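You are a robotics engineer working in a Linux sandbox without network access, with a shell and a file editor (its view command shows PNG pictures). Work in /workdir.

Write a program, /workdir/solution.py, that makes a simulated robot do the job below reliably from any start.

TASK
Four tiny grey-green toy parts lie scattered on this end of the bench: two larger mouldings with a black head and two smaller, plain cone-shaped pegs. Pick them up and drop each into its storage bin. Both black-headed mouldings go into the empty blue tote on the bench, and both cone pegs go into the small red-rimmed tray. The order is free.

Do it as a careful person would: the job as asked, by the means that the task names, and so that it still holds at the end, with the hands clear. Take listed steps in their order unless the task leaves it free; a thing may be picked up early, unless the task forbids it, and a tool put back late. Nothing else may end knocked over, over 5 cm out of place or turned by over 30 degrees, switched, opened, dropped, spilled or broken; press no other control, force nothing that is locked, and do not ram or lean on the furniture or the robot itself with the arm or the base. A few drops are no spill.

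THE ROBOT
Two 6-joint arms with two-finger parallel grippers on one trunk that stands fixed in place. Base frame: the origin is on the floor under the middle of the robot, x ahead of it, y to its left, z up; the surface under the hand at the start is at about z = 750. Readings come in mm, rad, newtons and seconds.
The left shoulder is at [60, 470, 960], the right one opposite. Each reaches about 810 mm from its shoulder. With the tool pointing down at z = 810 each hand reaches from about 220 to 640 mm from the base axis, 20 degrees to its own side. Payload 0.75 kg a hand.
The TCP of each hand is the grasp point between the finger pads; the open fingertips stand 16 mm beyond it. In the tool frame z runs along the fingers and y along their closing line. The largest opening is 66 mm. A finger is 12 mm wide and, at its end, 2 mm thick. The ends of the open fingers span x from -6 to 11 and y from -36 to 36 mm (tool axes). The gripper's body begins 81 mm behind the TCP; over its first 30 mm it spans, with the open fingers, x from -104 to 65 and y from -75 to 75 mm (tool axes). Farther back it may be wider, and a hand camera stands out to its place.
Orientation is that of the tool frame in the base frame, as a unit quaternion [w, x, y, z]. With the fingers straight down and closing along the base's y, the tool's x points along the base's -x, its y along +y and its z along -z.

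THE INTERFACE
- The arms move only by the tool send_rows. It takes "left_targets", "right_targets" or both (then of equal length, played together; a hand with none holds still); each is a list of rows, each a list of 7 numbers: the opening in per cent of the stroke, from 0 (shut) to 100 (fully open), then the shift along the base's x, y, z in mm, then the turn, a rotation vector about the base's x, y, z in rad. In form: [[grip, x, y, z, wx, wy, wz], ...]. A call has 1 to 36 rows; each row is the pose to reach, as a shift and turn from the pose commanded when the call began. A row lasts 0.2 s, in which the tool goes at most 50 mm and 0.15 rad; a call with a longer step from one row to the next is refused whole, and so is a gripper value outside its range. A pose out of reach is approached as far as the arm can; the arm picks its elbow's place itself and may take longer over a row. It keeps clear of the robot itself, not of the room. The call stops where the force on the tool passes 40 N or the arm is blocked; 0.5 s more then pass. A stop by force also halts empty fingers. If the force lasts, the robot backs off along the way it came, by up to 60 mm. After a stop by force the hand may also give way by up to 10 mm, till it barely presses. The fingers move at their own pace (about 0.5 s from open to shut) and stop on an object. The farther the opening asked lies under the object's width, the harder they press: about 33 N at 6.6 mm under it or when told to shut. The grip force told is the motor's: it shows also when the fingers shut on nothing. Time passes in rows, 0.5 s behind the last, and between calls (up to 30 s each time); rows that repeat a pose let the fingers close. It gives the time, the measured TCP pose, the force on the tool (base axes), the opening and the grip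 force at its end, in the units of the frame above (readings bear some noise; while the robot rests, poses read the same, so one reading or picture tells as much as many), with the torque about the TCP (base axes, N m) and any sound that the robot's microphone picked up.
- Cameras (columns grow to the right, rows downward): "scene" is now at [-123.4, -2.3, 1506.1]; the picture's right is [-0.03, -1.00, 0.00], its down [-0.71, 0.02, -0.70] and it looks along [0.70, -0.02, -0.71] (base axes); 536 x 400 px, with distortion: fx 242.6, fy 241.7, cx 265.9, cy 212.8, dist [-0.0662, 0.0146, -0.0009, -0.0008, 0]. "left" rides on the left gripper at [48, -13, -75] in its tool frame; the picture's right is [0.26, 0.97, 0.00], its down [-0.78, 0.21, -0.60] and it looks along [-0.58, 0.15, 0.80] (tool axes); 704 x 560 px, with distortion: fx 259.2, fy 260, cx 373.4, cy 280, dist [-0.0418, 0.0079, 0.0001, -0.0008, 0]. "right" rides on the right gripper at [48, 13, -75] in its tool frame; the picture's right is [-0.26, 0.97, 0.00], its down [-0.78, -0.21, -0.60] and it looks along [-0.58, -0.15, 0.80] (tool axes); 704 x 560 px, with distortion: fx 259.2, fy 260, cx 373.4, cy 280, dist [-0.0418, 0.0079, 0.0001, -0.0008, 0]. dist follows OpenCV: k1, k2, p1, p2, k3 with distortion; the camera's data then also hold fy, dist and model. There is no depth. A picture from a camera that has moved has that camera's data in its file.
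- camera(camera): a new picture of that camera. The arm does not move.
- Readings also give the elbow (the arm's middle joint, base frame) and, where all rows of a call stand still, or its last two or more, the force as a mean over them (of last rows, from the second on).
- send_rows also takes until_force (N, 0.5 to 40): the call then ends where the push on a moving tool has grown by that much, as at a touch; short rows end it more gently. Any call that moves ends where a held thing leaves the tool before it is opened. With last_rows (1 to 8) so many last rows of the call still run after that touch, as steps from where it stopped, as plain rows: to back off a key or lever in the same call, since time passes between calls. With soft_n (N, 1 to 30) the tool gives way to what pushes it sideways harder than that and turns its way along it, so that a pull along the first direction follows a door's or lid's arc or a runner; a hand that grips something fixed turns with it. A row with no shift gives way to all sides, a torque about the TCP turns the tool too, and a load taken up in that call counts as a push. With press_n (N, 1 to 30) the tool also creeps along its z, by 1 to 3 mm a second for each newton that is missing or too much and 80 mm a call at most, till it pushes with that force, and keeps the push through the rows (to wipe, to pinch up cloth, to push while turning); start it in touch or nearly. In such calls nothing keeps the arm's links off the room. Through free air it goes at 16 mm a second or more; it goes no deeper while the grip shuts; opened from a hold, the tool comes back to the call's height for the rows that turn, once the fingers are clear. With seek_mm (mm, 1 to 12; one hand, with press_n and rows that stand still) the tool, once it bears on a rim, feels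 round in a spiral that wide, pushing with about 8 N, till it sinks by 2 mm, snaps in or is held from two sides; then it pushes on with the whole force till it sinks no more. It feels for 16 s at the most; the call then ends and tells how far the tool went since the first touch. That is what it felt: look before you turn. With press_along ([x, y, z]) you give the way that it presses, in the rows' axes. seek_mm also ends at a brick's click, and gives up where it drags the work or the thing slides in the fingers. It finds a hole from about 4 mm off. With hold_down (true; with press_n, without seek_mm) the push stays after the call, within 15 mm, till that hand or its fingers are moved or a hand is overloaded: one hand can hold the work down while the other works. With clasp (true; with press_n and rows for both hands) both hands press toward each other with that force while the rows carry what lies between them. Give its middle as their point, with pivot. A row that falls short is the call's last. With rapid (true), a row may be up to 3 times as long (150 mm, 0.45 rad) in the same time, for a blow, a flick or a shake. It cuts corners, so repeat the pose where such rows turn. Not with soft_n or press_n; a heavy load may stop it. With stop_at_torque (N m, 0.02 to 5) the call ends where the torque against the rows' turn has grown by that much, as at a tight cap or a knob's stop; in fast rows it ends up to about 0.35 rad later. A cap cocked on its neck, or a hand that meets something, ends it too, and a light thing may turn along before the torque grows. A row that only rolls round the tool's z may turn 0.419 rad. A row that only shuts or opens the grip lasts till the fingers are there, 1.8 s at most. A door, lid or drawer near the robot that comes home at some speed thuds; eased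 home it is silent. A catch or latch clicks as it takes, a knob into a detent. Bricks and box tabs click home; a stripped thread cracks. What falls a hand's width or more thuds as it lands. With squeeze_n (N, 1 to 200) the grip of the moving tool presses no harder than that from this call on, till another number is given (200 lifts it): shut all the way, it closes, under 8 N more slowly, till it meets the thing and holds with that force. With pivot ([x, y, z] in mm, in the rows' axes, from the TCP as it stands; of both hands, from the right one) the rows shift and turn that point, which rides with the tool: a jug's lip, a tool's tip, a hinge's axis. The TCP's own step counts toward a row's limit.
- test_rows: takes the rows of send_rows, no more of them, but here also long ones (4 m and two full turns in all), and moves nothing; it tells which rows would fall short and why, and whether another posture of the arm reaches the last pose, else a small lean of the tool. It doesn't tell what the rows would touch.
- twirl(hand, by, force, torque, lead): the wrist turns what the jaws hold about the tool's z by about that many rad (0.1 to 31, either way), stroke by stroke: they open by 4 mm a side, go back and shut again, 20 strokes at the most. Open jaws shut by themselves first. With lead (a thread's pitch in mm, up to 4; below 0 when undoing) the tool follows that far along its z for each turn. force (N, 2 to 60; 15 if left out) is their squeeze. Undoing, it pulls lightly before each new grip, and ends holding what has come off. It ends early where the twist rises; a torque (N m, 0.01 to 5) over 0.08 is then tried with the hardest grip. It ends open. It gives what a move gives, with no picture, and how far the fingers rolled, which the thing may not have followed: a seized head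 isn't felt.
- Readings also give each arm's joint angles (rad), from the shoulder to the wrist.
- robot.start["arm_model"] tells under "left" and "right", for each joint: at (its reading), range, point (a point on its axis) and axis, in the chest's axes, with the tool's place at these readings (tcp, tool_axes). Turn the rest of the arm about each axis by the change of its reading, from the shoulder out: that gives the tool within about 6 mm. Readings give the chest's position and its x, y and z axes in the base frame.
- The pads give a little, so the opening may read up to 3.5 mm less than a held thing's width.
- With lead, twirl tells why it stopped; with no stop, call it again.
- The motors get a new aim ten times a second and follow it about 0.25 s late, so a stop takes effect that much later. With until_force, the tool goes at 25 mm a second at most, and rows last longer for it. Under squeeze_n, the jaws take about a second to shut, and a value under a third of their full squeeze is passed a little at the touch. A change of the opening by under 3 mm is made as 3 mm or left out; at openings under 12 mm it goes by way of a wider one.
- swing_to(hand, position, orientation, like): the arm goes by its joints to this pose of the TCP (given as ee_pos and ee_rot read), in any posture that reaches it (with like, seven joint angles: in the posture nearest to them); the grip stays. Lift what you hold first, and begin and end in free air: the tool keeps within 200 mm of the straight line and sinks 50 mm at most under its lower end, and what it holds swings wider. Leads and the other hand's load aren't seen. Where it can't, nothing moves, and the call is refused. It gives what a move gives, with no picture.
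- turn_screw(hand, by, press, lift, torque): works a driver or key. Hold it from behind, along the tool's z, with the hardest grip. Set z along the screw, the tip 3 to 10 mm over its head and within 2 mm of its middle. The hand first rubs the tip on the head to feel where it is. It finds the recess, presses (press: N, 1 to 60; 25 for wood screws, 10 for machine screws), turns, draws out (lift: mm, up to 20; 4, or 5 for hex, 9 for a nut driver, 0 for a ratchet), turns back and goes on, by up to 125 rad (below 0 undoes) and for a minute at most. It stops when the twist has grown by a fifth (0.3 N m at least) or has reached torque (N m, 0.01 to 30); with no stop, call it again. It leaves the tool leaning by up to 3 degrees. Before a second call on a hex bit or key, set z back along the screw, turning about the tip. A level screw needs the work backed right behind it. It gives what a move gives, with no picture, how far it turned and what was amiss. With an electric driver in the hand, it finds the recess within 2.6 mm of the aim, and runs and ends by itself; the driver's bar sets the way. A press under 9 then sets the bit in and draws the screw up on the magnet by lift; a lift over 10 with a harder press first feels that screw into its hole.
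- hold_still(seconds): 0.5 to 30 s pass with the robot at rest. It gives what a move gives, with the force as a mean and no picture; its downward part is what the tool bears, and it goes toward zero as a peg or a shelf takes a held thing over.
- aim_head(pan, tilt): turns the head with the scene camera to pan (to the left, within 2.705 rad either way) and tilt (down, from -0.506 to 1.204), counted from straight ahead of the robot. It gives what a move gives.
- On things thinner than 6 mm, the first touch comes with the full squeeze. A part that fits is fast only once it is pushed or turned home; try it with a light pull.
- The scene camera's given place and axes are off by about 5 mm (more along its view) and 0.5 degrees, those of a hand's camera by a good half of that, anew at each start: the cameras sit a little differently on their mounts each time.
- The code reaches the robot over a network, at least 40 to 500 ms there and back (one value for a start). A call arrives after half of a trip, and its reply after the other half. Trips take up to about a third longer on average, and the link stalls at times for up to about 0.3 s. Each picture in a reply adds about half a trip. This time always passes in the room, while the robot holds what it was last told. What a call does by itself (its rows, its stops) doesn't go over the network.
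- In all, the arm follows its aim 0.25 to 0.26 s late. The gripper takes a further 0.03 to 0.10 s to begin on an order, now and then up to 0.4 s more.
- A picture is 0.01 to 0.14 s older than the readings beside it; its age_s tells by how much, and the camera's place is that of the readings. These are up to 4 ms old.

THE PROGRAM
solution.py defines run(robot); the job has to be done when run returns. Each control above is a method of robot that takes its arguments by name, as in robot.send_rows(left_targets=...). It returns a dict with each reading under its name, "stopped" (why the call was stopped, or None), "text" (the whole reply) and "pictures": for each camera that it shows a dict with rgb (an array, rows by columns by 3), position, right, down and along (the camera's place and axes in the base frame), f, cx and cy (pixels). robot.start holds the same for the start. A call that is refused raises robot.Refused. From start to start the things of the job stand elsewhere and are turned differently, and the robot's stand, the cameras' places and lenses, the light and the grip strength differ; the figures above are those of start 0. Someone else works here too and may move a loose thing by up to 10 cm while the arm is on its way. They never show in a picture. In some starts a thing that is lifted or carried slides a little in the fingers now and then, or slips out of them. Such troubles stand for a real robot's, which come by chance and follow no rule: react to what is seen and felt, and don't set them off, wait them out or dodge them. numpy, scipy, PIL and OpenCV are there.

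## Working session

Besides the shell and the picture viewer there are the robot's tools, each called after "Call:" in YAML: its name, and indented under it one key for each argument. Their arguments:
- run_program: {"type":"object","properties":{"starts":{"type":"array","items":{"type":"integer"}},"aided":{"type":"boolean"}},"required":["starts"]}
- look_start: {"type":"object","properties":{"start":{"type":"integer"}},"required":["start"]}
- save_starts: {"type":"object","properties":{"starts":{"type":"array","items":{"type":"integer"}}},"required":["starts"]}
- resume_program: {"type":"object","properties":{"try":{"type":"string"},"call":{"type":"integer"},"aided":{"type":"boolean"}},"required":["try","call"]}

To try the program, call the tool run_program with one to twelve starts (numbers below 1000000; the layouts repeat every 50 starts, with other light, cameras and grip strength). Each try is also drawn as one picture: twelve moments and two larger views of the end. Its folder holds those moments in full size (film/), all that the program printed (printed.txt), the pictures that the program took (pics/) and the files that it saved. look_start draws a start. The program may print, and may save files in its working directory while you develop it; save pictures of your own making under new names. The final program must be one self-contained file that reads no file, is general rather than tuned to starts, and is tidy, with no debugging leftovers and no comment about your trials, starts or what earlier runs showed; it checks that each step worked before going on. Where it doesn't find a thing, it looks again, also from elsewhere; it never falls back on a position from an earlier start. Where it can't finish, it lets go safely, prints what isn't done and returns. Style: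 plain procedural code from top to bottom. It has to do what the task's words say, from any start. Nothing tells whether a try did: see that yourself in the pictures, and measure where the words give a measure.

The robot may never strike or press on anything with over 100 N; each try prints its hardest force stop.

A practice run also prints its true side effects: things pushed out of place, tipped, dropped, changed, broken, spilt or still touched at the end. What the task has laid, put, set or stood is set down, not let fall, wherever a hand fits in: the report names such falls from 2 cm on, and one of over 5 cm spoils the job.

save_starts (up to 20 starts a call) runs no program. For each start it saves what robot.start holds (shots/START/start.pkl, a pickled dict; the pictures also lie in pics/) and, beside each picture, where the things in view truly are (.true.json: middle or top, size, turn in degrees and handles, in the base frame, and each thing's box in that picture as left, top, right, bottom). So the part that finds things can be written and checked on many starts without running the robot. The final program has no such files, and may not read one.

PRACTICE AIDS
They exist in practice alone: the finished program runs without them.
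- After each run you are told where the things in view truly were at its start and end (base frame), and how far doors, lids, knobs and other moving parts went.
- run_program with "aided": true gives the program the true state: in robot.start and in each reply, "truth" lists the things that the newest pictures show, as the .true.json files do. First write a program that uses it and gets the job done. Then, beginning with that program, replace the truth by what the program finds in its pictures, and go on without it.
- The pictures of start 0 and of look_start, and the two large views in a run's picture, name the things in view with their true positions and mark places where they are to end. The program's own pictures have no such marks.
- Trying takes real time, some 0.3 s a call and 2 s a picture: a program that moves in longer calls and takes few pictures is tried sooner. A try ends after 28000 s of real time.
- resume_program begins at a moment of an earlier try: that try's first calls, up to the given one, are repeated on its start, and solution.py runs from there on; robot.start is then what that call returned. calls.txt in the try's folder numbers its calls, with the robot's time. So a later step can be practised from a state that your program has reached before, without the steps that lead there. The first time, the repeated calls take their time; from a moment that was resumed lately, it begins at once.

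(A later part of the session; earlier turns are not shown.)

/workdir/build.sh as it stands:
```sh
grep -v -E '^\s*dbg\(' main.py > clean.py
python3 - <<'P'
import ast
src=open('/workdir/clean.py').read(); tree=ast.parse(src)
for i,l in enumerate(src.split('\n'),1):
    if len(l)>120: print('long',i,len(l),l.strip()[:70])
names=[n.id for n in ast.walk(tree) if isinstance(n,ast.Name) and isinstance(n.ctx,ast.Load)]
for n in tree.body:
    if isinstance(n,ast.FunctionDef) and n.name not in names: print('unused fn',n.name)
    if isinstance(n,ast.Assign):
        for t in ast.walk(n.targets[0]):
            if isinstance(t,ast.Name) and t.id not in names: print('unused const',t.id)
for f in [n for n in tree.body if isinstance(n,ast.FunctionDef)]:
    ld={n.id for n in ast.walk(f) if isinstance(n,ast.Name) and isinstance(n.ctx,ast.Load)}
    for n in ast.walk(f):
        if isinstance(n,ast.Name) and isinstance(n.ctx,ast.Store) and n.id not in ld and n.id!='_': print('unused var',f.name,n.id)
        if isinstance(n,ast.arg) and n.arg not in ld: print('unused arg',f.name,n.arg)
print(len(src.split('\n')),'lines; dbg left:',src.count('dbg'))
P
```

Call:
resume_program:
  try: "035_start200"
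  call: 243
  aided: true

```text
start 200: the program ran to its end; ended at 486 s after 86 calls; force stops 0; side effects: none; picture: runs/036_start200/film.png
truly, at the start (base frame, mm): black-headed moulding middle [416.0, 101.0, 757.0], turned -11.0 degrees; empty blue tote middle [526.0, -79.0, 786.0], turned -90.0 degrees; black-headed moulding middle [385.0, -114.0, 757.0], turned -48.0 degrees; cone peg middle [323.0, 180.0, 755.0], turned -90.0 degrees; small red tray middle [501.0, 212.0, 763.0], turned -90.0 degrees; cone peg middle [308.0, 254.0, 755.0], turned -20.0 degrees; red stop button of the right fume booth middle [458.0, 548.0, 985.0], slid to -0.0 (shut 0.0, open 4.0); green start button of the right fume booth middle [458.0, 554.0, 898.0], slid to -0.0 (shut 0.0, open 4.0)
truly, at the end (base frame, mm): empty blue tote middle [527.0, -79.0, 786.0], turned -91.0 degrees; cone peg middle [500.0, 267.0, 758.0], turned -14.0 degrees; small red tray middle [501.0, 212.0, 763.0], turned -90.0 degrees; cone peg middle [491.0, 195.0, 758.0], turned -14.0 degrees
truly, parts that move: red stop button of the right fume booth slides from 0 (shut) to 4 (open) mm: -0 at the start, -0 to -0 on the way, -0 at the end; green start button of the right fume booth slides from 0 (shut) to 4 (open) mm: -0 at the start, -0 to -0 on the way, -0 at the end; fan speed knob of the right fume booth turns from 0 (shut) to 120 (open) degrees: 0 at the start, 0 to 0 on the way, 0 at the end
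Done: 2 of 2 mouldings seen in the tote.
Done: 2 of 2 pegs seen in the tray.
```

Call:
run_program:
  starts: [200,222,272,250]
  aided: true

```text
start 200: the program ran to its end; ended at 435 s after 297 calls; force stops 0; side effects: none; picture: runs/037_start200/film.png
truly, at the start (base frame, mm): black-headed moulding middle [416.0, 101.0, 757.0], turned -11.0 degrees; empty blue tote middle [526.0, -79.0, 786.0], turned -90.0 degrees; black-headed moulding middle [385.0, -114.0, 757.0], turned -48.0 degrees; cone peg middle [323.0, 180.0, 755.0], turned -90.0 degrees; small red tray middle [501.0, 212.0, 763.0], turned -90.0 degrees; cone peg middle [308.0, 254.0, 755.0], turned -20.0 degrees; red stop button of the right fume booth middle [458.0, 548.0, 985.0], slid to -0.0 (shut 0.0, open 4.0); green start button of the right fume booth middle [458.0, 554.0, 898.0], slid to -0.0 (shut 0.0, open 4.0)
truly, at the end (base frame, mm): empty blue tote middle [527.0, -79.0, 786.0], turned -91.0 degrees; black-headed moulding middle [542.0, -149.0, 759.0], turned -6.0 degrees; cone peg middle [505.0, 280.0, 758.0], turned -6.0 degrees; small red tray middle [501.0, 212.0, 763.0], turned -90.0 degrees; cone peg middle [495.0, 203.0, 758.0], turned -14.0 degrees
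truly, parts that move: red stop button of the right fume booth slides from 0 (shut) to 4 (open) mm: -0 at the start, -0 to -0 on the way, -0 at the end; green start button of the right fume booth slides from 0 (shut) to 4 (open) mm: -0 at the start, -0 to -0 on the way, -0 at the end; fan speed knob of the right fume booth turns from 0 (shut) to 120 (open) degrees: 0 at the start, 0 to 0 on the way, 0 at the end
Done: 2 of 2 mouldings seen in the tote.
Done: 2 of 2 pegs seen in the tray.

start 222: the program ran to its end; ended at 443 s after 251 calls; force stops 0; side effects: none; picture: runs/037_start222/film.png
truly, at the start (base frame, mm): black-headed moulding middle [343.0, 135.0, 757.0], turned -127.0 degrees; empty blue tote middle [476.0, -29.0, 786.0], turned -90.0 degrees; black-headed moulding middle [335.0, 14.0, 757.0], turned -174.0 degrees; cone peg middle [273.0, 230.0, 755.0], turned -90.0 degrees; small red tray middle [451.0, 262.0, 763.0], turned -90.0 degrees; cone peg middle [258.0, 304.0, 755.0], turned -20.0 degrees; red stop button of the right fume booth middle [408.0, 598.0, 985.0], slid to -0.0 (shut 0.0, open 4.0); green start button of the right fume booth middle [408.0, 604.0, 898.0], slid to -0.0 (shut 0.0, open 4.0); fan speed knob of the right fume booth middle [405.0, 598.0, 820.0], turned to 0.0 degrees (shut 0.0, open 120.0); steel paint mask with 4 windows middle [375.0, 760.0, 759.0], turned -90.0 degrees
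truly, at the end (base frame, mm): black-headed moulding middle [462.0, 57.0, 759.0], turned 121.0 degrees; empty blue tote middle [476.0, -29.0, 786.0], turned -90.0 degrees; cone peg middle [451.0, 232.0, 758.0], turned 7.0 degrees; small red tray middle [451.0, 262.0, 763.0], turned -90.0 degrees; cone peg middle [449.0, 278.0, 758.0], turned -11.0 degrees; green start button of the right fume booth middle [408.0, 604.0, 898.0], slid to -0.0 (shut 0.0, open 4.0); fan speed knob of the right fume booth middle [405.0, 598.0, 820.0], turned to 0.0 degrees (shut 0.0, open 120.0)
truly, parts that move: red stop button of the right fume booth slides from 0 (shut) to 4 (open) mm: -0 at the start, -0 to -0 on the way, -0 at the end; green start button of the right fume booth slides from 0 (shut) to 4 (open) mm: -0 at the start, -0 to -0 on the way, -0 at the end; fan speed knob of the right fume booth turns from 0 (shut) to 120 (open) degrees: 0 at the start, 0 to 0 on the way, 0 at the end
Done: 2 of 2 mouldings seen in the tote.
Done: 2 of 2 pegs seen in the tray.

start 272: the program ran to its end; ended at 469 s after 331 calls; force stops 0; side effects: none; picture: runs/037_start272/film.png
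truly, at the start (base frame, mm): black-headed moulding middle [343.0, 135.0, 757.0], turned -127.0 degrees; empty blue tote middle [476.0, -29.0, 786.0], turned -90.0 degrees; black-headed moulding middle [335.0, 14.0, 757.0], turned -174.0 degrees; cone peg middle [273.0, 230.0, 755.0], turned -90.0 degrees; small red tray middle [451.0, 262.0, 763.0], turned -90.0 degrees; cone peg middle [258.0, 304.0, 755.0], turned -20.0 degrees; red stop button of the right fume booth middle [408.0, 598.0, 985.0], slid to -0.0 (shut 0.0, open 4.0); green start button of the right fume booth middle [408.0, 604.0, 898.0], slid to -0.0 (shut 0.0, open 4.0); fan speed knob of the right fume booth middle [405.0, 598.0, 820.0], turned to 0.0 degrees (shut 0.0, open 120.0)
truly, at the end (base frame, mm): black-headed moulding middle [448.0, 43.0, 762.0], turned 160.0 degrees; empty blue tote middle [476.0, -29.0, 786.0], turned -90.0 degrees; cone peg middle [449.0, 215.0, 758.0], turned 178.0 degrees; small red tray middle [451.0, 262.0, 763.0], turned -90.0 degrees; cone peg middle [447.0, 278.0, 758.0], turned -12.0 degrees; red stop button of the right fume booth middle [408.0, 598.0, 985.0], slid to -0.0 (shut 0.0, open 4.0); green start button of the right fume booth middle [408.0, 604.0, 898.0], slid to -0.0 (shut 0.0, open 4.0); fan speed knob of the right fume booth middle [405.0, 598.0, 820.0], turned to 0.0 degrees (shut 0.0, open 120.0)
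truly, parts that move: red stop button of the right fume booth slides from 0 (shut) to 4 (open) mm: -0 at the start, -0 to -0 on the way, -0 at the end; green start button of the right fume booth slides from 0 (shut) to 4 (open) mm: -0 at the start, -0 to -0 on the way, -0 at the end; fan speed knob of the right fume booth turns from 0 (shut) to 120 (open) degrees: 0 at the start, 0 to 0 on the way, 0 at the end
Done: 2 of 2 mouldings seen in the tote.
Done: 2 of 2 pegs seen in the tray.

start 250: the program ran to its end; ended at 427 s after 292 calls; force stops 0; side effects: none; picture: runs/037_start250/film.png
truly, at the start (base frame, mm): black-headed moulding middle [416.0, 101.0, 757.0], turned -11.0 degrees; empty blue tote middle [526.0, -79.0, 786.0], turned -90.0 degrees; black-headed moulding middle [385.0, -114.0, 757.0], turned -48.0 degrees; cone peg middle [323.0, 180.0, 755.0], turned -90.0 degrees; small red tray middle [501.0, 212.0, 763.0], turned -90.0 degrees; cone peg middle [308.0, 254.0, 755.0], turned -20.0 degrees; red stop button of the right fume booth middle [458.0, 548.0, 985.0], slid to -0.0 (shut 0.0, open 4.0); green start button of the right fume booth middle [458.0, 554.0, 898.0], slid to -0.0 (shut 0.0, open 4.0); fan speed knob of the right fume booth middle [455.0, 548.0, 820.0], turned to 0.0 degrees (shut 0.0, open 120.0)
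truly, at the end (base frame, mm): black-headed moulding middle [495.0, 20.0, 760.0], turned -76.0 degrees; empty blue tote middle [526.0, -79.0, 786.0], turned -90.0 degrees; black-headed moulding middle [565.0, -82.0, 759.0], turned -3.0 degrees; cone peg middle [500.0, 259.0, 758.0], turned -12.0 degrees; small red tray middle [501.0, 212.0, 763.0], turned -90.0 degrees; cone peg middle [497.0, 194.0, 758.0], turned 1.0 degrees
truly, parts that move: red stop button of the right fume booth slides from 0 (shut) to 4 (open) mm: -0 at the start, -0 to -0 on the way, -0 at the end; green start button of the right fume booth slides from 0 (shut) to 4 (open) mm: -0 at the start, -0 to -0 on the way, -0 at the end; fan speed knob of the right fume booth turns from 0 (shut) to 120 (open) degrees: 0 at the start, 0 to 0 on the way, 0 at the end
Done: 2 of 2 mouldings seen in the tote.
Done: 2 of 2 pegs seen in the tray.
```

```bash
cd /workdir; bash build.sh; cp clean.py solution.py; wc -l solution.py; cat solution.py | head -420
```

```text
unused fn run
1041 lines; dbg left: 0
1040 solution.py
"""Puts the two black-headed mouldings into the blue tote and the two cone pegs into the red-rimmed tray.

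The program works in rounds: it takes stock with the cameras, then moves each part that is not yet in its bin.
It ends when a fresh stock-take shows all four parts stored.

Lengths are in mm. A hand's pose is the place of the middle of its fingertips and its axes, in the base frame.
"""
from itertools import product
from types import SimpleNamespace

import cv2
import numpy as np
from scipy.optimize import least_squares
from scipy.spatial.transform import Rotation

# The bench
MAT_Z = 753.0
PART_Z = 756.5
BIN_FLOOR_Z = 756.0
CARRY_Z = 777.0
BINS_AREA = (530, 50), (230, 420)  # middle and half size of the stretch of bench that is searched for the bins
RELEASE_GAP = 8.0
EACH_KIND = 2
ROUNDS = 14

# The robot; points of the hand are in its tool frame
STROKE = 66.0
GRIP_OPENING = 28.0
OVERLAP = 1.8
EDGE_WIDTH = 4.4
HOLD_N = 2
OPEN_N = 7
ARM_LENGTH = 606.0
WRIST_REACH = 555.0
TRUNK_FRONT = 136.0
TIP = np.array([3.5, 0.0, 15.5])
TIP_CORNER = np.array([8.5, 0.0, 15.5])
WRIST = np.array([0.0, 0.0, -200.0])
DOWN = np.diag([-1.0, 1.0, -1.0])
FINGER = np.array([(-56, -28, 28, 25), (-10, -12, 14, 10), (15.5, -2.5, 9, 2.5)])  # z, least x, most x, thickness

# The ways a part can rest. It consists of convex pieces, each the hull of discs (x, y, height, radius).
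# Its width between the fingers and the cost of that grip go by the twist from its x to the closing line.
# The hand tips along with its x by dip; leaning it further costs lean_cost a degree.
SHAPES = [
    SimpleNamespace(  # flat, x toward the head
        kind="moulding", dip=0, lean_cost=0.05, twists=[0, 15, 30, 42, 55, 65, 78, 90],
        widths=[16.6, 16.2, 15.4, 15, 14, 13.4, 12.6, 12.4], costs=[1, 1.6, 5, 12, 6, 2.5, 0.6, 0],
        pieces=[[(x, y, height, r) for x, y, r in ((-4.8, 0, 3.7), (-0.9, 2.8, 3.3), (-0.9, -2.8, 3.3))
                 for height in (0.4, 4.4)], [(4.9, 0, 3.6, 2.8), (4.9, 0, 6.5, 2.8)]]),
    SimpleNamespace(  # lying, x toward the pin
        kind="peg", dip=6.3, lean_cost=0.5, twists=[0, 8, 12, 24, 45, 90],
        widths=[13.1, 13.3, 13.3, 13.3, 12, 11], costs=[5, 0, 2, 12, 25, 25],
        pieces=[[(-5.8, 4.6, 2.6, 0.9), (-5.8, -4.6, 2.6, 0.9), (-5.5, 0, 6, 0.9), (-6.2, 0, 0.6, 0.9),
                 (1.7, 1.5, 1.9, 0.9), (1.7, -1.5, 1.9, 0.9)], [(1.7, 0, 1.9, 0.9), (5.6, 0, 1.6, 0.9)]]),
    SimpleNamespace(  # standing on its oval base, x across the flat sides
        kind="peg", dip=0, lean_cost=0.15, twists=[0, 10, 25, 90], widths=[5.1, 5.1, 6, 10], costs=[0, 1, 12, 25],
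        pieces=[[(0, 3.2, 0.5, 1.8), (0, -3.2, 0.5, 1.8), (0, 1.1, 0.6, 2.8), (0, -1.1, 0.6, 2.8), (0, 0, 9.4, 1.6)],
                [(0, 0, 9.4, 0.9), (0, 0, 12.9, 0.9)]]),
]
FAINT_SCORE, FAIR_SCORE, CLEAR_SCORE = 0.6, 0.8, 0.88  # likeness to a shape: is still there, is a part, gives its place
PATCH_MM = 0.25
PATCH_GRID = np.dstack(np.meshgrid(*[np.arange(-64, 65) * PATCH_MM] * 2))
PATCH_RADIUS = np.linalg.norm(PATCH_GRID, axis=-1)
CIRCLE = np.c_[np.cos(np.arange(12) * np.pi / 6), np.sin(np.arange(12) * np.pi / 6)]


class Setback(Exception):
    """A step did not work out."""


# ---------------------------------------------------------------- poses and motion

def turn(vector):
    return Rotation.from_rotvec(vector).as_matrix()


def turn_between(axes, goal):
    return Rotation.from_matrix(goal @ axes.T).as_rotvec()


def angle_between(axes, goal):
    return np.linalg.norm(turn_between(axes, goal))


def attitude(yaw, lean=0.0):
    """Tool axes with the fingers down, tipped forward by lean and then turned by yaw (degrees)."""
    return turn([0, 0, np.radians(yaw)]) @ turn([0, -np.radians(lean), 0]) @ DOWN


def drawn_back(tip, axes, height):
    """Where the fingertips are once the hand has risen by this height along its own length."""
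    return tip + axes[:, 2] * height / axes[2, 2]


def distance(a, b):
    return np.linalg.norm(np.subtract(a, b), axis=-1)


def read_pose(reading, name):
    w, x, y, z = reading[name + "_ee_rot"]
    return np.array(reading[name + "_ee_pos"], float), Rotation.from_quat([x, y, z, w]).as_matrix()


def camera_axes(picture):
    return Rotation.from_matrix(np.array([picture["right"], picture["down"], picture["along"]]).T).as_matrix()


def new_arm(robot, name, side):
    picture = robot.start["pictures"][name]
    place, axes = read_pose(robot.start, name)
    model = robot.start["arm_model"][name]
    chest = np.array(robot.start["chest position"])
    return SimpleNamespace(
        robot=robot, name=name, side=side, model=model, chest=chest, shoulder=chest + model["point"][1],
        reading=robot.start, opening=STROKE, squeeze=OPEN_N, parked=False, cast=(0, 0), offsets=np.zeros(6), tracks=[],
        mount_place=axes.T @ (picture["position"] - place), mount_axes=axes.T @ camera_axes(picture),
        mount_shift=np.zeros(3), mount_known=False, last_grip=None)


def other_arm(job, arm):
    return next(other for other in job.arms if other is not arm)


def joint_lines(arm):
    """A point on each joint's axis and its direction, in the base frame."""
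    lines, axes, origin = [], np.eye(3), arm.chest
    for at, point, axis, angle in zip(arm.model["at"], np.array(arm.model["point"]), np.array(arm.model["axis"]),
                                      arm.reading[arm.name + "_joint angles"]):
        if axis.any():
            lines.append([origin + axes @ point, axes @ axis])
            step = turn(axis * (angle - at))
            origin, axes = origin + axes @ (point - step @ point), axes @ step
    return np.array(lines)


def pose_error(lines, offsets):
    """The rigid motion (turn, shift) from a read pose to the true one, given the joints' offsets."""
    axes, shift = np.eye(3), np.zeros(3)
    for j in reversed(range(6)):
        point, step = lines[..., j, 0, :], turn(lines[..., j, 1, :] * offsets[j])
        axes, shift = step @ axes, point + (step @ (shift - point)[..., None])[..., 0]
    return axes, shift


def tip_pose(arm):
    place, axes = read_pose(arm.reading, arm.name)
    error, shift = pose_error(joint_lines(arm), arm.offsets)
    return error @ (place + axes @ TIP) + shift, error @ axes


def row_to(arm, tip, axes):
    """The shift and turn that take the hand from where it is to this pose."""
    place, now = read_pose(arm.reading, arm.name)
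    error, shift = pose_error(joint_lines(arm), arm.offsets)
    axes, tip = error.T @ axes, error.T @ (tip - shift)
    return np.r_[tip - axes @ TIP - place, turn_between(now, axes)]


def targets(arm, rows):
    return {arm.name + "_targets": [[100 * arm.opening / STROKE, *map(float, row)] for row in rows]}


def send(arm, rows):
    """Plays the rows. A stop is a setback, unless only the fingers move: their hold is checked after lifting."""
    arm.parked = False
    arm.reading = arm.robot.send_rows(**targets(arm, rows), squeeze_n=arm.squeeze)
    if arm.reading["stopped"] and np.any(rows):
        raise Setback(arm.reading["stopped"])


def move(arm, tip, axes, step=25.0):
    row = row_to(arm, tip, axes)
    count = int(np.clip(np.ceil(max(np.linalg.norm(row[:3]) / step, np.linalg.norm(row[3:]) / 0.1)), 1, 34))
    send(arm, [row * min(1, i / count) for i in range(1, count + 3)])


def reach(arm, tip, axes, step=25.0):
    """Moves to a pose, and again where friction has left the hand short of it."""
    for _ in range(4):
        move(arm, tip, axes, step)
        miss = distance(tip_pose(arm)[0], tip)
        if miss < 9:
            return
    if miss > 20:
        raise Setback(f"the {arm.name} hand stays {miss:.0f} mm short of its aim")


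def set_opening(arm, opening, squeeze=OPEN_N):
    arm.opening, arm.squeeze = opening, squeeze
    send(arm, np.zeros((3, 6)))


def nudge(arm, up):
    send(arm, [[0, 0, up, 0, 0, 0]] * 3)


def grip_width(arm):
    return arm.reading[arm.name + "_grip_width"]


def push_down(arm):
    return arm.reading.get(arm.name + "_mean force", arm.reading[arm.name + "_contact_force"])[2]


# ---------------------------------------------------------------- pictures

def take_view(camera):
    """A picture as logarithms of its colours, freed of the cast that the grey bench last showed in this camera."""
    picture = camera.robot.camera(camera=camera.name)["pictures"][camera.name]
    red, green, blue = cv2.split(np.log(cv2.GaussianBlur(picture["rgb"].astype(np.float32), (0, 0), 0.6) + 12))
    grey = (green > np.log(80)) & (green < np.log(240)) & (abs(red - green) < 0.25) & (abs(blue - green) < 0.3)
    if grey.sum() > 40000:
        camera.cast = np.median((red - green)[grey]), np.median((blue - green)[grey])
    return SimpleNamespace(
        red=red - camera.cast[0], green=green, blue=blue - camera.cast[1], clear=np.ones(green.shape, bool),
        lens=np.array([[picture["f"], 0, picture["cx"]], [0, picture["fy"], picture["cy"]], [0, 0, 1]]),
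        dist=np.array(picture["dist"], float), place=np.array(picture["position"], float), axes=camera_axes(picture))


def look(arm):
    """A picture from the hand's camera, with its corrected pose and a mask of what the fingers leave clear."""
    view = take_view(arm)
    view.lines, view.width = joint_lines(arm), grip_width(arm)
    view.read_axes = view.axes @ arm.mount_axes.T
    view.read_place = view.place - view.read_axes @ arm.mount_place
    correct_view(arm, view)
    clear = np.uint8(view.clear)
    for side in (-1, 1):
        pixels = project_tool(view, finger_points(view.width, side, FINGER[:, 0]))
        end = pixels[-4:].mean(0)
        outline = np.vstack([pixels, end + 4 * (pixels[:-4] - end)]).clip(-9000, 9000)
        cv2.fillConvexPoly(clear, cv2.convexHull(np.int32(outline)), 0)
    view.clear = cv2.erode(clear, np.ones((3, 3)), borderValue=0) > 0
    return view


def correct_view(arm, view):
    error, shift = pose_error(view.lines, arm.offsets)
    view.tool_place, view.tool_axes = error @ view.read_place + shift, error @ view.read_axes
    view.place = view.tool_place + view.tool_axes @ (arm.mount_place + arm.mount_shift)
    view.axes = view.tool_axes @ arm.mount_axes
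    return view


def project(view, points):
    local = (np.reshape(points, (-1, 3)) - view.place) @ view.axes
    x, y = (local[:, :2] / np.maximum(local[:, 2:], 1e-3)).T
    k1, k2, p1, p2, k3 = view.dist
    r = x * x + y * y
    gain = 1 + r * (k1 + r * (k2 + r * k3))
    bent = np.c_[x * gain + 2 * p1 * x * y + p2 * (r + 2 * x * x), y * gain + p1 * (r + 2 * y * y) + 2 * p2 * x * y]
    return bent * np.diag(view.lens)[:2] + view.lens[:2, 2]


def project_tool(view, points):
    return project(view, view.tool_place + np.reshape(points, (-1, 3)) @ view.tool_axes.T)


def rays_of(view, pixels):
    flat = cv2.undistortPoints(np.reshape(pixels, (-1, 1, 2)).astype(float), view.lens, view.dist)[:, 0]
    return np.c_[flat, np.ones(len(flat))]


def on_plane(view, rays, z):
    rays = rays @ view.axes.T
    return view.place[:2] + rays[..., :2] * (z - view.place[2]) / np.minimum(rays[..., 2:], -1e-6)


def top_views(view, images, centre):
    """The images as seen from straight above, in a square round this place at the parts' height."""
    pixels = project(view, np.dstack([centre + PATCH_GRID, np.full_like(PATCH_RADIUS, PART_Z)]))
    pixels = np.float32(pixels.reshape(PATCH_GRID.shape).clip(-9000, 9000))
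    return [cv2.remap(np.float32(image), pixels, None, cv2.INTER_LINEAR) for image in images]


# ---------------------------------------------------------------- calibration

def calibrate_mount(arm, views):
    """Finds the open fingertips in the pictures and shifts the camera's mount to match."""
    view = correct_view(arm, views[-1])
    light = np.mean([np.exp(np.max([v.red, v.green, v.blue], 0)) for v in views], 0)
    corners = np.array([TIP_CORNER + [0, side * view.width / 2, 0] for side in (-1, 1)])
    found = []
    for corner in corners:
        pixel, shank = project_tool(view, [corner, [0, corner[1], -15]])
        left, top = np.round(pixel).astype(int) - 28
        window = cv2.resize(light[top:top + 57, left:left + 57], None, fx=4, fy=4, interpolation=cv2.INTER_CUBIC)
        dark, bright = np.percentile(window, [5, 70])
        finger = cv2.morphologyEx(np.uint8(window < 0.55 * dark + 0.45 * bright), cv2.MORPH_OPEN, np.ones((5, 5)))
        count, labels, stats, _ = cv2.connectedComponentsWithStats(finger)
        if count < 2:
            return
        points = (np.argwhere(labels == 1 + stats[1:, 4].argmax())[:, ::-1] + 0.5) / 4 - 0.5 + [left, top]
        found.append(points[(points @ (pixel - shank)).argmax()])
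    fit = least_squares(lambda shift: (project_tool(view, corners - shift) - found).ravel(), np.zeros(3))
    if np.linalg.norm(fit.fun) < 2.5 and np.abs(fit.x).max() < 10:
        arm.mount_shift, arm.mount_known = fit.x, True


def calibrate_joints(arm):
    """Fits the joints' offsets so that all sightings of a part that lay still meet at one place on the mat."""
    tracks = [track for track in arm.tracks if len(track) > 1][-12:]
    if not tracks:
        return
    sightings = [s for track in tracks for s in track]
    owner = np.repeat(np.arange(len(tracks)), [len(track) for track in tracks])
    lines = np.array([s.view.lines for s in sightings])
    origins = np.array([s.view.read_place + s.view.read_axes @ (arm.mount_place + arm.mount_shift) for s in sightings])
    rays = np.array([s.view.read_axes @ arm.mount_axes @ s.ray for s in sightings])
    spread = np.radians([1.0, 0.8, 0.8, 3.0, 2.0, 3.0])

    def misfit(x):
        error, shift = pose_error(lines, x * spread)
        origin, ray = (error @ origins[..., None])[..., 0] + shift, (error @ rays[..., None])[..., 0]
        depth = (PART_Z - origin[:, 2]) / ray[:, 2]
        spots = origin[:, :2] + ray[:, :2] * depth[:, None]
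        weights = 1 / (0.8 + 0.004 * depth / -ray[:, 2])
        means = np.array([np.average(spots[owner == k], 0, weights[owner == k] ** 2) for k in range(len(tracks))])
        return np.r_[((spots - means[owner]) * weights[:, None]).ravel(), x]

    fit = least_squares(misfit, arm.offsets / spread, loss="soft_l1")
    arm.offsets = fit.x * spread


# ---------------------------------------------------------------- finding the parts

def part_patch(view, centre):
    """A top view that is 0 on grey or blue ground and about 0.2 on a part; None if the place is partly hidden."""
    cyan, blue, clear = top_views(view, (view.green - view.red, view.blue - view.green, view.clear), centre)
    if clear[PATCH_RADIUS < 8].mean() < 0.9:
        return None
    ground = (PATCH_RADIUS > 11) & (clear > 0.5)
    more_cyan, more_blue = cyan - np.median(cyan[ground]), blue - np.median(blue[ground])
    patch = -more_blue / 4 if np.median(blue[ground]) > 0.35 else more_cyan - np.maximum(more_blue, 0)
    return np.float32(patch.clip(0, 0.22) * (clear > 0.5))


def silhouette(shape, heading, slope):
    image = np.zeros((97, 97), np.uint8)
    axes = turn([0, 0, np.radians(heading)])[:2, :2]
    for piece in shape.pieces:
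        points = np.vstack([axes @ [x, y] + slope * (MAT_Z + h - PART_Z) + r * CIRCLE for x, y, h, r in piece])
        cv2.fillConvexPoly(image, cv2.convexHull(np.int32(8 * (points / PATCH_MM + 48))), 255, cv2.LINE_AA, 3)
    return np.float32(image)


def match_shape(view, patch, centre, shape):
    """The score, heading and place of the best fit of this shape's silhouette to a top view."""
    way = np.r_[centre, PART_Z] - view.place
    blur = 1.3 * np.linalg.norm(way) / view.lens[0, 0] / PATCH_MM

    def fit_at(heading):
        template = cv2.GaussianBlur(silhouette(shape, heading, way[:2] / -way[2]), (0, 0), blur)
        scores = cv2.matchTemplate(patch, template, cv2.TM_CCOEFF_NORMED)
        _, score, _, at = cv2.minMaxLoc(scores)
        xy = centre + (np.array(at) - len(scores) // 2) * PATCH_MM
        return SimpleNamespace(shape=shape, score=score, heading=heading, xy=xy)

    rough = best_fit(map(fit_at, range(0, 360, 6))).heading
    return best_fit(map(fit_at, range(rough - 4, rough + 5, 2)))


def best_fit(fits, kind=None):
    return max((fit for fit in fits if kind in (None, fit.shape.kind)), key=lambda fit: fit.score)


def sighting_at(view, centre, neighbour=None):
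    """How well each shape fits what lies at this place; a neighbour's side of the picture is left out.

    The moulding_lead is above 0 for a moulding and below for a peg.
    """
    patch = part_patch(view, centre)
    if patch is None or np.percentile(patch[PATCH_RADIUS < 8], 85) < 0.07:
        return SimpleNamespace(score=0)
    if neighbour is not None:
        patch[distance(centre + PATCH_GRID, neighbour) < PATCH_RADIUS] = 0
    fits = [match_shape(view, patch, centre, shape) for shape in SHAPES]
    best = best_fit(fits)
    ray = (np.r_[best.xy, PART_Z] - view.place) @ view.axes
    return SimpleNamespace(
        view=view, xy=best.xy, ray=ray / np.linalg.norm(ray), range=np.linalg.norm(ray), score=best.score,
        fits=fits, moulding_lead=best_fit(fits, "moulding").score - best_fit(fits, "peg").score)


def pair_at(view, spots):
    """Sightings of two parts that lie side by side on these spots, or none."""
    if len(spots) < 20:
        return []
    spread = spots - spots.mean(0)
    side = spread @ np.linalg.svd(spread, full_matrices=False)[2][0] > 0
    one, other = spots[side].mean(0), spots[~side].mean(0)
    pair = [sighting_at(view, one, other), sighting_at(view, other, one)]
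    return pair if min(s.score for s in pair) > CLEAR_SCORE and distance(pair[0].xy, pair[1].xy) > 9 else []


def find_parts(view, least_score=FAIR_SCORE):
    """Sightings of all parts that lie in full view."""
    cyan, blue = view.green - view.red, view.blue - view.green
    teal = (cyan - np.maximum(blue, 0) > 0.08) & (blue < 0.4) & (view.green > np.log(34)) & view.clear
    _, _, stats, centres = cv2.connectedComponentsWithStats(np.uint8(teal))
    sightings = []
    for k in np.argsort(-stats[1:, 4])[:40] + 1:
        centre = on_plane(view, rays_of(view, centres[k]), PART_Z)[0]
        if stats[k, 4] < 10 or centre[0] < TRUNK_FRONT or any(distance(centre, s.xy) < 10 for s in sightings):
            continue
        if distance(centre, view.place[:2]) > 1.4 * max(view.place[2] - PART_Z, 95):
            continue
        found = [sighting_at(view, centre)]
        if 0.5 < found[0].score < CLEAR_SCORE:
            spots = on_plane(view, rays_of(view, np.argwhere(teal)[:, ::-1]), PART_Z)
            found = pair_at(view, spots[distance(spots, centre) < 26]) or found
        sightings += [s for s in found if s.score > least_score and all(distance(s.xy, t.xy) > 5 for t in sightings)]
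    return sightings


def spot_of(arm, sighting):
    return on_plane(correct_view(arm, sighting.view), sighting.ray, PART_Z)
```

```bash
cd /workdir; sed -n 420,760p solution.py
```

```text
# ---------------------------------------------------------------- finding the bins

def new_bins():
    """Each kind's bin. Its foot lies back under its rim; its sections (z, half sizes) outline what is blue or red."""
    tote = SimpleNamespace(name="tote", half=np.array([100, 155]), rim=822, wall=22, undercut=14, band=None, pose=None,
                           sections=np.array([(821, 100, 155), (808, 100, 155), (794, 95, 152), (780, 92, 152),
                                              (766, 89, 152), (753, 86, 155)]))
    tray = SimpleNamespace(name="tray", half=np.array([55, 100]), rim=776, wall=10, undercut=6, band=3, pose=None,
                           sections=np.array([(775, 52, 97), (770, 53, 98)]))
    return {"moulding": tote, "peg": tray}


def outside(xy, pose, half):
    """Distance from a rectangle with round corners, negative inside it."""
    c, s = np.cos(pose[2]), np.sin(pose[2])
    q = np.abs((xy - pose[:2]) @ [[c, -s], [s, c]]) - half + 13
    return np.linalg.norm(np.maximum(q, 0), axis=-1) + np.minimum(q.max(-1), 0) - 13


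def in_bin(box, xy):
    return outside(xy, box.pose, box.half) < -box.undercut - 1


def bin_pixels(box, view):
    """1 where a pixel has the bin's colour, -1 where it surely has not, else 0."""
    red, green, blue = view.red, view.green, view.blue
    if box.name == "tote":
        coloured, plain = (blue - red > 0.55) & (blue - green > 0.3) & (blue > np.log(55)), blue - red < 0.4
    else:
        redness = red - green
        coloured = (redness > 0.18) & (red - blue > 0.12) & (green - blue < 0.4 * redness) & (red > np.log(60))
        plain = redness < 0.08
    return (1 * coloured - (plain & (green > np.log(75)))) * view.clear


def fit_bin(box, views, stride=3):
    """Moves the bin's pose to where its outline explains the pictures; tells whether it was seen."""
    spots, signs = [], []
    for view in views:
        sign = bin_pixels(box, view)[::stride, ::stride]
        rays = rays_of(view, np.argwhere(np.ones(sign.shape))[:, ::-1] * stride)
        spot = np.array([on_plane(view, rays, z) for z in box.sections[:, 0]])
        near = (sign.ravel() != 0) & (outside(spot[0], box.pose, box.half) < 125)
        spots.append(spot[:, near])
        signs.append(sign.ravel()[near])
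    spots, signs = np.concatenate(spots, 1), np.concatenate(signs)
    if (signs > 0).sum() < 50:
        return False

    def misses(pose, every=1):
        gap = outside(spots[:, ::every], pose, box.sections[:, None, 1:])
        gap = (gap if box.band is None else abs(gap) - box.band).min(0)
        return np.maximum(gap * signs[::every], 0)

    def refine(start):
        pose = least_squares(lambda pose: np.r_[4 * np.sqrt(np.log1p((misses(pose) / 4) ** 2)),
                                                (pose - start) * [2, 2, 500]], start, x_scale=[1, 1, 0.01], xtol=1e-4).x
        return pose, (misses(pose) > 6).sum() / (signs > 0).sum()

    old = box.pose
    pose, wrong = refine(old)
    if wrong > 0.06 or distance(pose[:2], old[:2]) > 25:
        every = 1 + len(signs) // 2500
        shift = min(product(range(-120, 121, 12), range(-120, 121, 12), [0]), key=lambda shift: (
            np.log1p((misses(old + shift, every) / 10) ** 2).sum() + 0.1 * np.linalg.norm(shift)))
        pose, wrong = min((pose, wrong), refine(old + shift), key=lambda fit: fit[1])
    if wrong < 0.2:
        box.pose = pose
    return wrong < 0.2


def find_bin(box, view):
    """Fits the bin afresh, starting from the middle of all that has its colour on the bench."""
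    spots = on_plane(view, rays_of(view, np.argwhere(np.ones(view.clear.shape))[:, ::-1]), box.rim - 10)
    coloured = (bin_pixels(box, view).ravel() > 0) & (abs(spots - BINS_AREA[0]) < BINS_AREA[1]).all(1)
    if not coloured.any():
        return False
    box.pose = np.r_[np.median(spots[coloured], 0), 0]
    return fit_bin(box, [view], 1)


# ---------------------------------------------------------------- room and reach

def finger_points(opening, side, levels):
    sections = np.array([np.interp(levels, FINGER[:, 0], column) for column in FINGER.T[1:]]).T
    return np.array([(x, side * (opening / 2 + y), z) for z, (least, most, thick) in zip(levels, sections)
                     for x in (least, most) for y in (0, thick)])


def hand_points(tips, axes, opening=GRIP_OPENING):
    """Points on the fingers, the gripper's body, its rail and the camera, for each of these poses."""
    fingers = [finger_points(opening, side, np.linspace(15.5, -81, 13)) for side in (-1, 1)]
    body = list(product(np.linspace(-104, 65, 11), np.linspace(-75, 75, 9), [-81]))
    others = [(0, -100, -120), (0, 100, -120), *product([64], [-35, 0, 35], [-62])]
    return np.asarray(tips)[..., None, :] + (np.vstack([*fingers, body, others]) - TIP) @ np.swapaxes(axes, -1, -2)


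def from_wall(box, xy, z):
    """How far the points lie outward of the bin's wall, and how far inward of it, each at its own height."""
    from_rim = outside(xy, box.pose, box.half)
    return np.array([from_rim + np.interp(z, [MAT_Z, box.rim - 14], [box.undercut, 0]), -from_rim - box.wall])


def room_for(job, tips, axes, parts=()):
    """The least gap between the hand and the bins, the trunk or these parts, for each pose.

    All of the hand that is below a bin's rim has to keep to one side of its wall.
    """
    points = hand_points(tips, axes)
    xy, z = points[..., :2], points[..., 2]
    gaps = [(xy[..., 0] - TRUNK_FRONT).min(-1)]
    gaps += [np.maximum(from_wall(box, xy, z), z - box.rim).min(-1).max(0) for box in job.bins.values()]
    gaps += [np.maximum(distance(xy, part.xy) - 4, z - MAT_Z).min(-1) for part in parts]
    return np.min(gaps, 0)


def wrist_from_shoulder(arm, tips, axes):
    return tips + axes @ (WRIST - TIP) - arm.shoulder


def stretch(arm, tips, axes):
    """How far the wrist lies beyond its easy reach."""
    return np.linalg.norm(wrist_from_shoulder(arm, tips, axes), axis=-1) - WRIST_REACH


def wrist_bend(arm, tips, axes):
    """By how many degrees the hand points down more steeply than the forearm; a straight wrist cannot steer."""
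    wrist = wrist_from_shoulder(arm, tips, axes)
    span, level = np.linalg.norm(wrist, axis=-1), np.linalg.norm(wrist[:, :2], axis=-1)
    forearm = np.arccos(np.minimum(span / ARM_LENGTH, 1)) - np.arctan2(wrist[:, 2], level)
    return np.degrees(np.arctan2(-axes[:, 2, 2], (axes[:, :2, 2] * wrist[:, :2]).sum(1) / level) - forearm)


def best_poses(job, arm, tips, axes, costs, parts, least_room):
    """The poses that the arm reaches with enough room for the hand, best first."""
    tips, axes = np.array(tips), np.array(axes)
    room, over, bend = room_for(job, tips, axes, parts), stretch(arm, tips, axes), wrist_bend(arm, tips, axes)
    costs = (costs + np.interp(room, [-3, 5, 10, 20], [60, 8, 3, 0]) + np.interp(over, [-25, 0, 25], [0, 1, 5])
             + np.interp(bend, [5, 12, 22], [10, 3, 0]))
    return [SimpleNamespace(tip=tips[k], axes=axes[k], cost=costs[k], room=room[k])
            for k in np.argsort(costs) if room[k] > least_room and over[k] < 25 and bend[k] > 5]


def first_in_reach(arm, poses):
    """Tests the poses, ever more sparsely down the list, and gives the first that the robot finds in reach, or None."""
    for pose in [poses[k] for k in sorted({int(1.2 ** n) - 1 for n in range(40)}) if k < len(poses)]:
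        rows = [row_to(arm, pose.tip + [0, 0, rise], pose.axes) for rise in (100, 0)]
        if "would fall short" not in arm.robot.test_rows(**targets(arm, rows))["text"]:
            return pose
    return None


def grips(job, arm, part):
    """The ways for this arm to grip the part, best first. Those like a failed grip at this place cost extra."""
    now, fit, middle = tip_pose(arm)[1], best_fit(part.fits, part.kind), -27 * arm.side
    shape = fit.shape
    failed = [axes for name, xy, axes in job.failures if name == arm.name and distance(xy, part.xy) < 15]
    dip = turn(turn([0, 0, np.radians(fit.heading)]) @ [0, np.radians(shape.dip), 0])
    tips, axes, costs = [], [], []
    for twist, lean in product(range(-88, 90, 4), (0, 8, 15, 22, 30, 36, -10, -20)):
        yaw = middle + (fit.heading + twist - middle) % 180 - 90
        if abs(yaw - middle) < 88:
            ahead = turn([0, 0, np.radians(yaw)])[:2, 0] * 7 * np.sin(np.radians(lean))
            tips.append(np.r_[part.xy + ahead, MAT_Z])
            axes.append(dip @ attitude(yaw, lean))
            penalty = sum(2 if angle_between(earlier, axes[-1]) < 0.25 else 0.5 for earlier in failed)
            costs.append(np.interp(abs(twist), shape.twists, shape.costs) + shape.lean_cost * max(lean, -1.5 * lean)
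                         + 0.2 * angle_between(now, axes[-1]) + penalty)
    return best_poses(job, arm, tips, axes, np.array(costs), [p for p in job.parts if p is not part], -3)


def releases(job, arm, part, spots, middle, heights):
    """The ways to let the part go at one of these spots: best low, near the middle and the hand, apart from others."""
    here, others = tip_pose(arm)[0], [p for p in job.parts if p is not part]
    spot_costs = [0.015 * distance(spot, middle) + 0.06 * min(distance(spot, here[:2]), 60)
                  + 0.1 * sum(max(50 - distance(spot, p.xy), 0) for p in others) for spot in spots]
    outward = np.degrees(np.arctan2(*(middle - arm.shoulder[:2])[::-1]))
    tips, axes, costs = [], [], []
    for swing, lean in product((0, -18, 18, -36, 36), (0, 8, 16, 24, 32, 38)):
        pose = attitude(outward + swing, lean)
        for (spot, cost), z in product(zip(spots, spot_costs), heights):
            tips.append(np.r_[spot, z])
            axes.append(pose)
            costs.append(cost + 0.03 * lean + 0.005 * abs(swing) + np.interp(z - heights[0], [0, 20, 40], [0, 3, 12]))
    return best_poses(job, arm, tips, axes, np.array(costs), others, 5)


def bin_releases(job, arm, part):
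    box = job.bins[part.kind]
    steps = np.array(list(product(np.linspace(-1, 1, 5), np.linspace(-1, 1, 8)))) * (box.half - box.wall - 32)
    spots = box.pose[:2] + steps @ turn([0, 0, box.pose[2]])[:2, :2].T
    return releases(job, arm, part, spots, box.pose[:2], BIN_FLOOR_Z + np.array([0, 8, 16, 24, 36]))


def handover_releases(job, arm, part):
    """The ways to set the part down in front of the bins, where the other arm reaches it."""
    middle = np.array([front_of_bins(job) - 110, -25 * arm.side])
    spots = [spot for spot in middle + list(product(range(-40, 41, 20), range(-50, 51, 25)))
             if stretch(other_arm(job, arm), np.r_[spot, MAT_Z], attitude(0)) < -15]
    return releases(job, arm, part, spots, middle, [MAT_Z]) if spots else []


def front_of_bins(job):
    return min(box.pose[0] - box.half[0] for box in job.bins.values())


def travel(job, arm, tip, axes):
    """Goes up as far as the bins on the way require, across, and down to the pose."""
    here, now = tip_pose(arm)
    shares = np.linspace(0, 1, 25)[:, None]
    way = (here + shares * (tip - here)) * [1, 1, 0]
    points = hand_points(way, turn(shares * turn_between(now, axes)) @ now, STROKE)
    tops = [np.where(from_wall(box, points[..., :2], box.rim).max(0) < 20, box.rim, MAT_Z) for box in job.bins.values()]
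    safe_z = (np.max(tops, 0) - points[..., 2]).max() + 35
    if here[2] < safe_z - 5:
        reach(arm, drawn_back(here, now, safe_z - here[2]), now, 12)
    reach(arm, np.r_[tip[:2], max(tip[2], safe_z)], axes)
    if tip[2] < safe_z - 5:
        move(arm, tip, axes, 12)


def park(arm):
    """Lifts the hand clear of everything and takes it to its own side."""
    if not arm.parked:
        here, now = tip_pose(arm)
        if here[2] < 880:
            reach(arm, drawn_back(here, now, 890 - here[2]), now)
        arm.opening = STROKE
        reach(arm, np.array([280, 340 * arm.side, 960]), attitude(0))
        arm.parked = True


def park_both(job):
    for arm in job.arms:
        park(arm)


# ---------------------------------------------------------------- taking stock

def overviews(job):
    """Pictures of the bench from the head, turned this way and that, and then from each raised hand."""
    yield take_view(job.head)
    for pan, tilt in ((0.3, 0.7), (-0.3, 0.7), (0.0, 0.8)):
        job.robot.aim_head(pan=pan, tilt=tilt)
        yield take_view(job.head)
    for arm in job.arms:
        reach(arm, np.array([500, 60 + 170 * arm.side, 1000]), attitude(0, 35))
        view = look(arm)
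        park(arm)
        yield view


def find_bins(job):
    missing = job.bins.values()
    for view in overviews(job):
        missing = [box for box in missing if not find_bin(box, view)]
        if not missing:
            return
    raise Setback(f"the {missing[0].name} is not in sight")


def bin_on_side(job, side):
    return max(job.bins.values(), key=lambda box: box.pose[1] * side)


def viewpoints(job, arm, wide):
    """Poses from which to see this arm's half of the bench and into the bin on it."""
    x, y, _ = bin_on_side(job, arm.side).pose
    front = max(front_of_bins(job), 370)
    poses = [(front - 100, y, 960, 0, 0), (front - 60, y - 50, 900, 30, 0), (front - 100, y + 40, 870, -30, 0),
             (x - 10, y, 950, 0, 12)]
    if wide:
        poses += [(x + 60, y + 30 * arm.side, 960, 0, 30), (x, y - 140 * arm.side, 930, -30 * arm.side, 15),
                  (front - 20, y - 150 * arm.side, 900, 0, 0), (front - 130, y + 110 * arm.side, 930, 0, 0),
                  (x - 10, y + 60 * arm.side, 870, 0, 8), (x + 40, y + 20 * arm.side, 870, 0, 20)]
    for *tip, yaw, lean in poses:
        tip, axes = np.array(tip, float), attitude(yaw, lean)
        while stretch(arm, tip, axes) > -5:
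            tip[:2] -= 0.01 * wrist_from_shoulder(arm, tip, axes)[:2]
        yield tip, axes


def survey(job, arm, wide):
    """Looks the arm's half of the bench over, calibrates the arm on what it sees and returns the parts' tracks."""
    park(other_arm(job, arm))
    arm.opening = STROKE
    views, tracks = [], []
    for tip, axes in viewpoints(job, arm, wide):
        travel(job, arm, tip, axes)
        views.append(look(arm))
    if not arm.mount_known:
        calibrate_mount(arm, views[:3])
    for view in views:
        for sighting in find_parts(correct_view(arm, view)):
            gaps = [distance(spot_of(arm, track[-1]), sighting.xy) if track[-1].view is not view else np.inf
                    for track in tracks]
            if min(gaps, default=np.inf) < 22:
                tracks[np.argmin(gaps)].append(sighting)
            else:
                tracks.append([sighting])
                arm.tracks.append(tracks[-1])
        calibrate_joints(arm)
    for box in job.bins.values():
        fit_bin(box, [correct_view(arm, view) for view in views], 4)
    for track in tracks:
        for sighting in track:
            sighting.xy = spot_of(arm, sighting)
    return [track for track in tracks if not in_bin(bin_on_side(job, -arm.side), track[0].xy)]


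def new_part(job, sightings):
    """A part as these sightings show it. Lying in a bin counts a little for being of that bin's kind."""
    nearest = min(sightings, key=lambda s: s.range)
    lead = np.average([s.moulding_lead for s in sightings], weights=[s.score ** 8 / s.range ** 2 for s in sightings])
    lead += 0.08 * in_bin(job.bins["moulding"], nearest.xy) - 0.08 * in_bin(job.bins["peg"], nearest.xy)
    return SimpleNamespace(xy=nearest.xy, fits=nearest.fits, moulding_lead=lead, in_transit=False)


def take_stock(job, wide):
    """Finds the bins and lists the parts afresh, with the kind, place and heading of each."""
    park_both(job)
    find_bins(job)
    groups = []
    for arm in job.arms:
        unmatched = list(groups)
        for track in survey(job, arm, wide):
            gaps = [distance(group[0].xy, track[0].xy) for group in unmatched]
            if min(gaps, default=np.inf) < 32:
                unmatched.pop(np.argmin(gaps)).extend(track)
            else:
                groups.append(list(track))
    parts = [new_part(job, group) for group in groups if len(group) > 1 or group[0].score > 0.84]
    job.parts = sorted(parts, key=lambda part: part.moulding_lead)
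    pegs = sum(part.moulding_lead < 0 for part in parts)
    if len(parts) <= 2 * EACH_KIND:
        pegs = np.clip(pegs, len(parts) - EACH_KIND, EACH_KIND)
    for k, part in enumerate(job.parts):
        part.kind = "peg" if k < pegs else "moulding"
```

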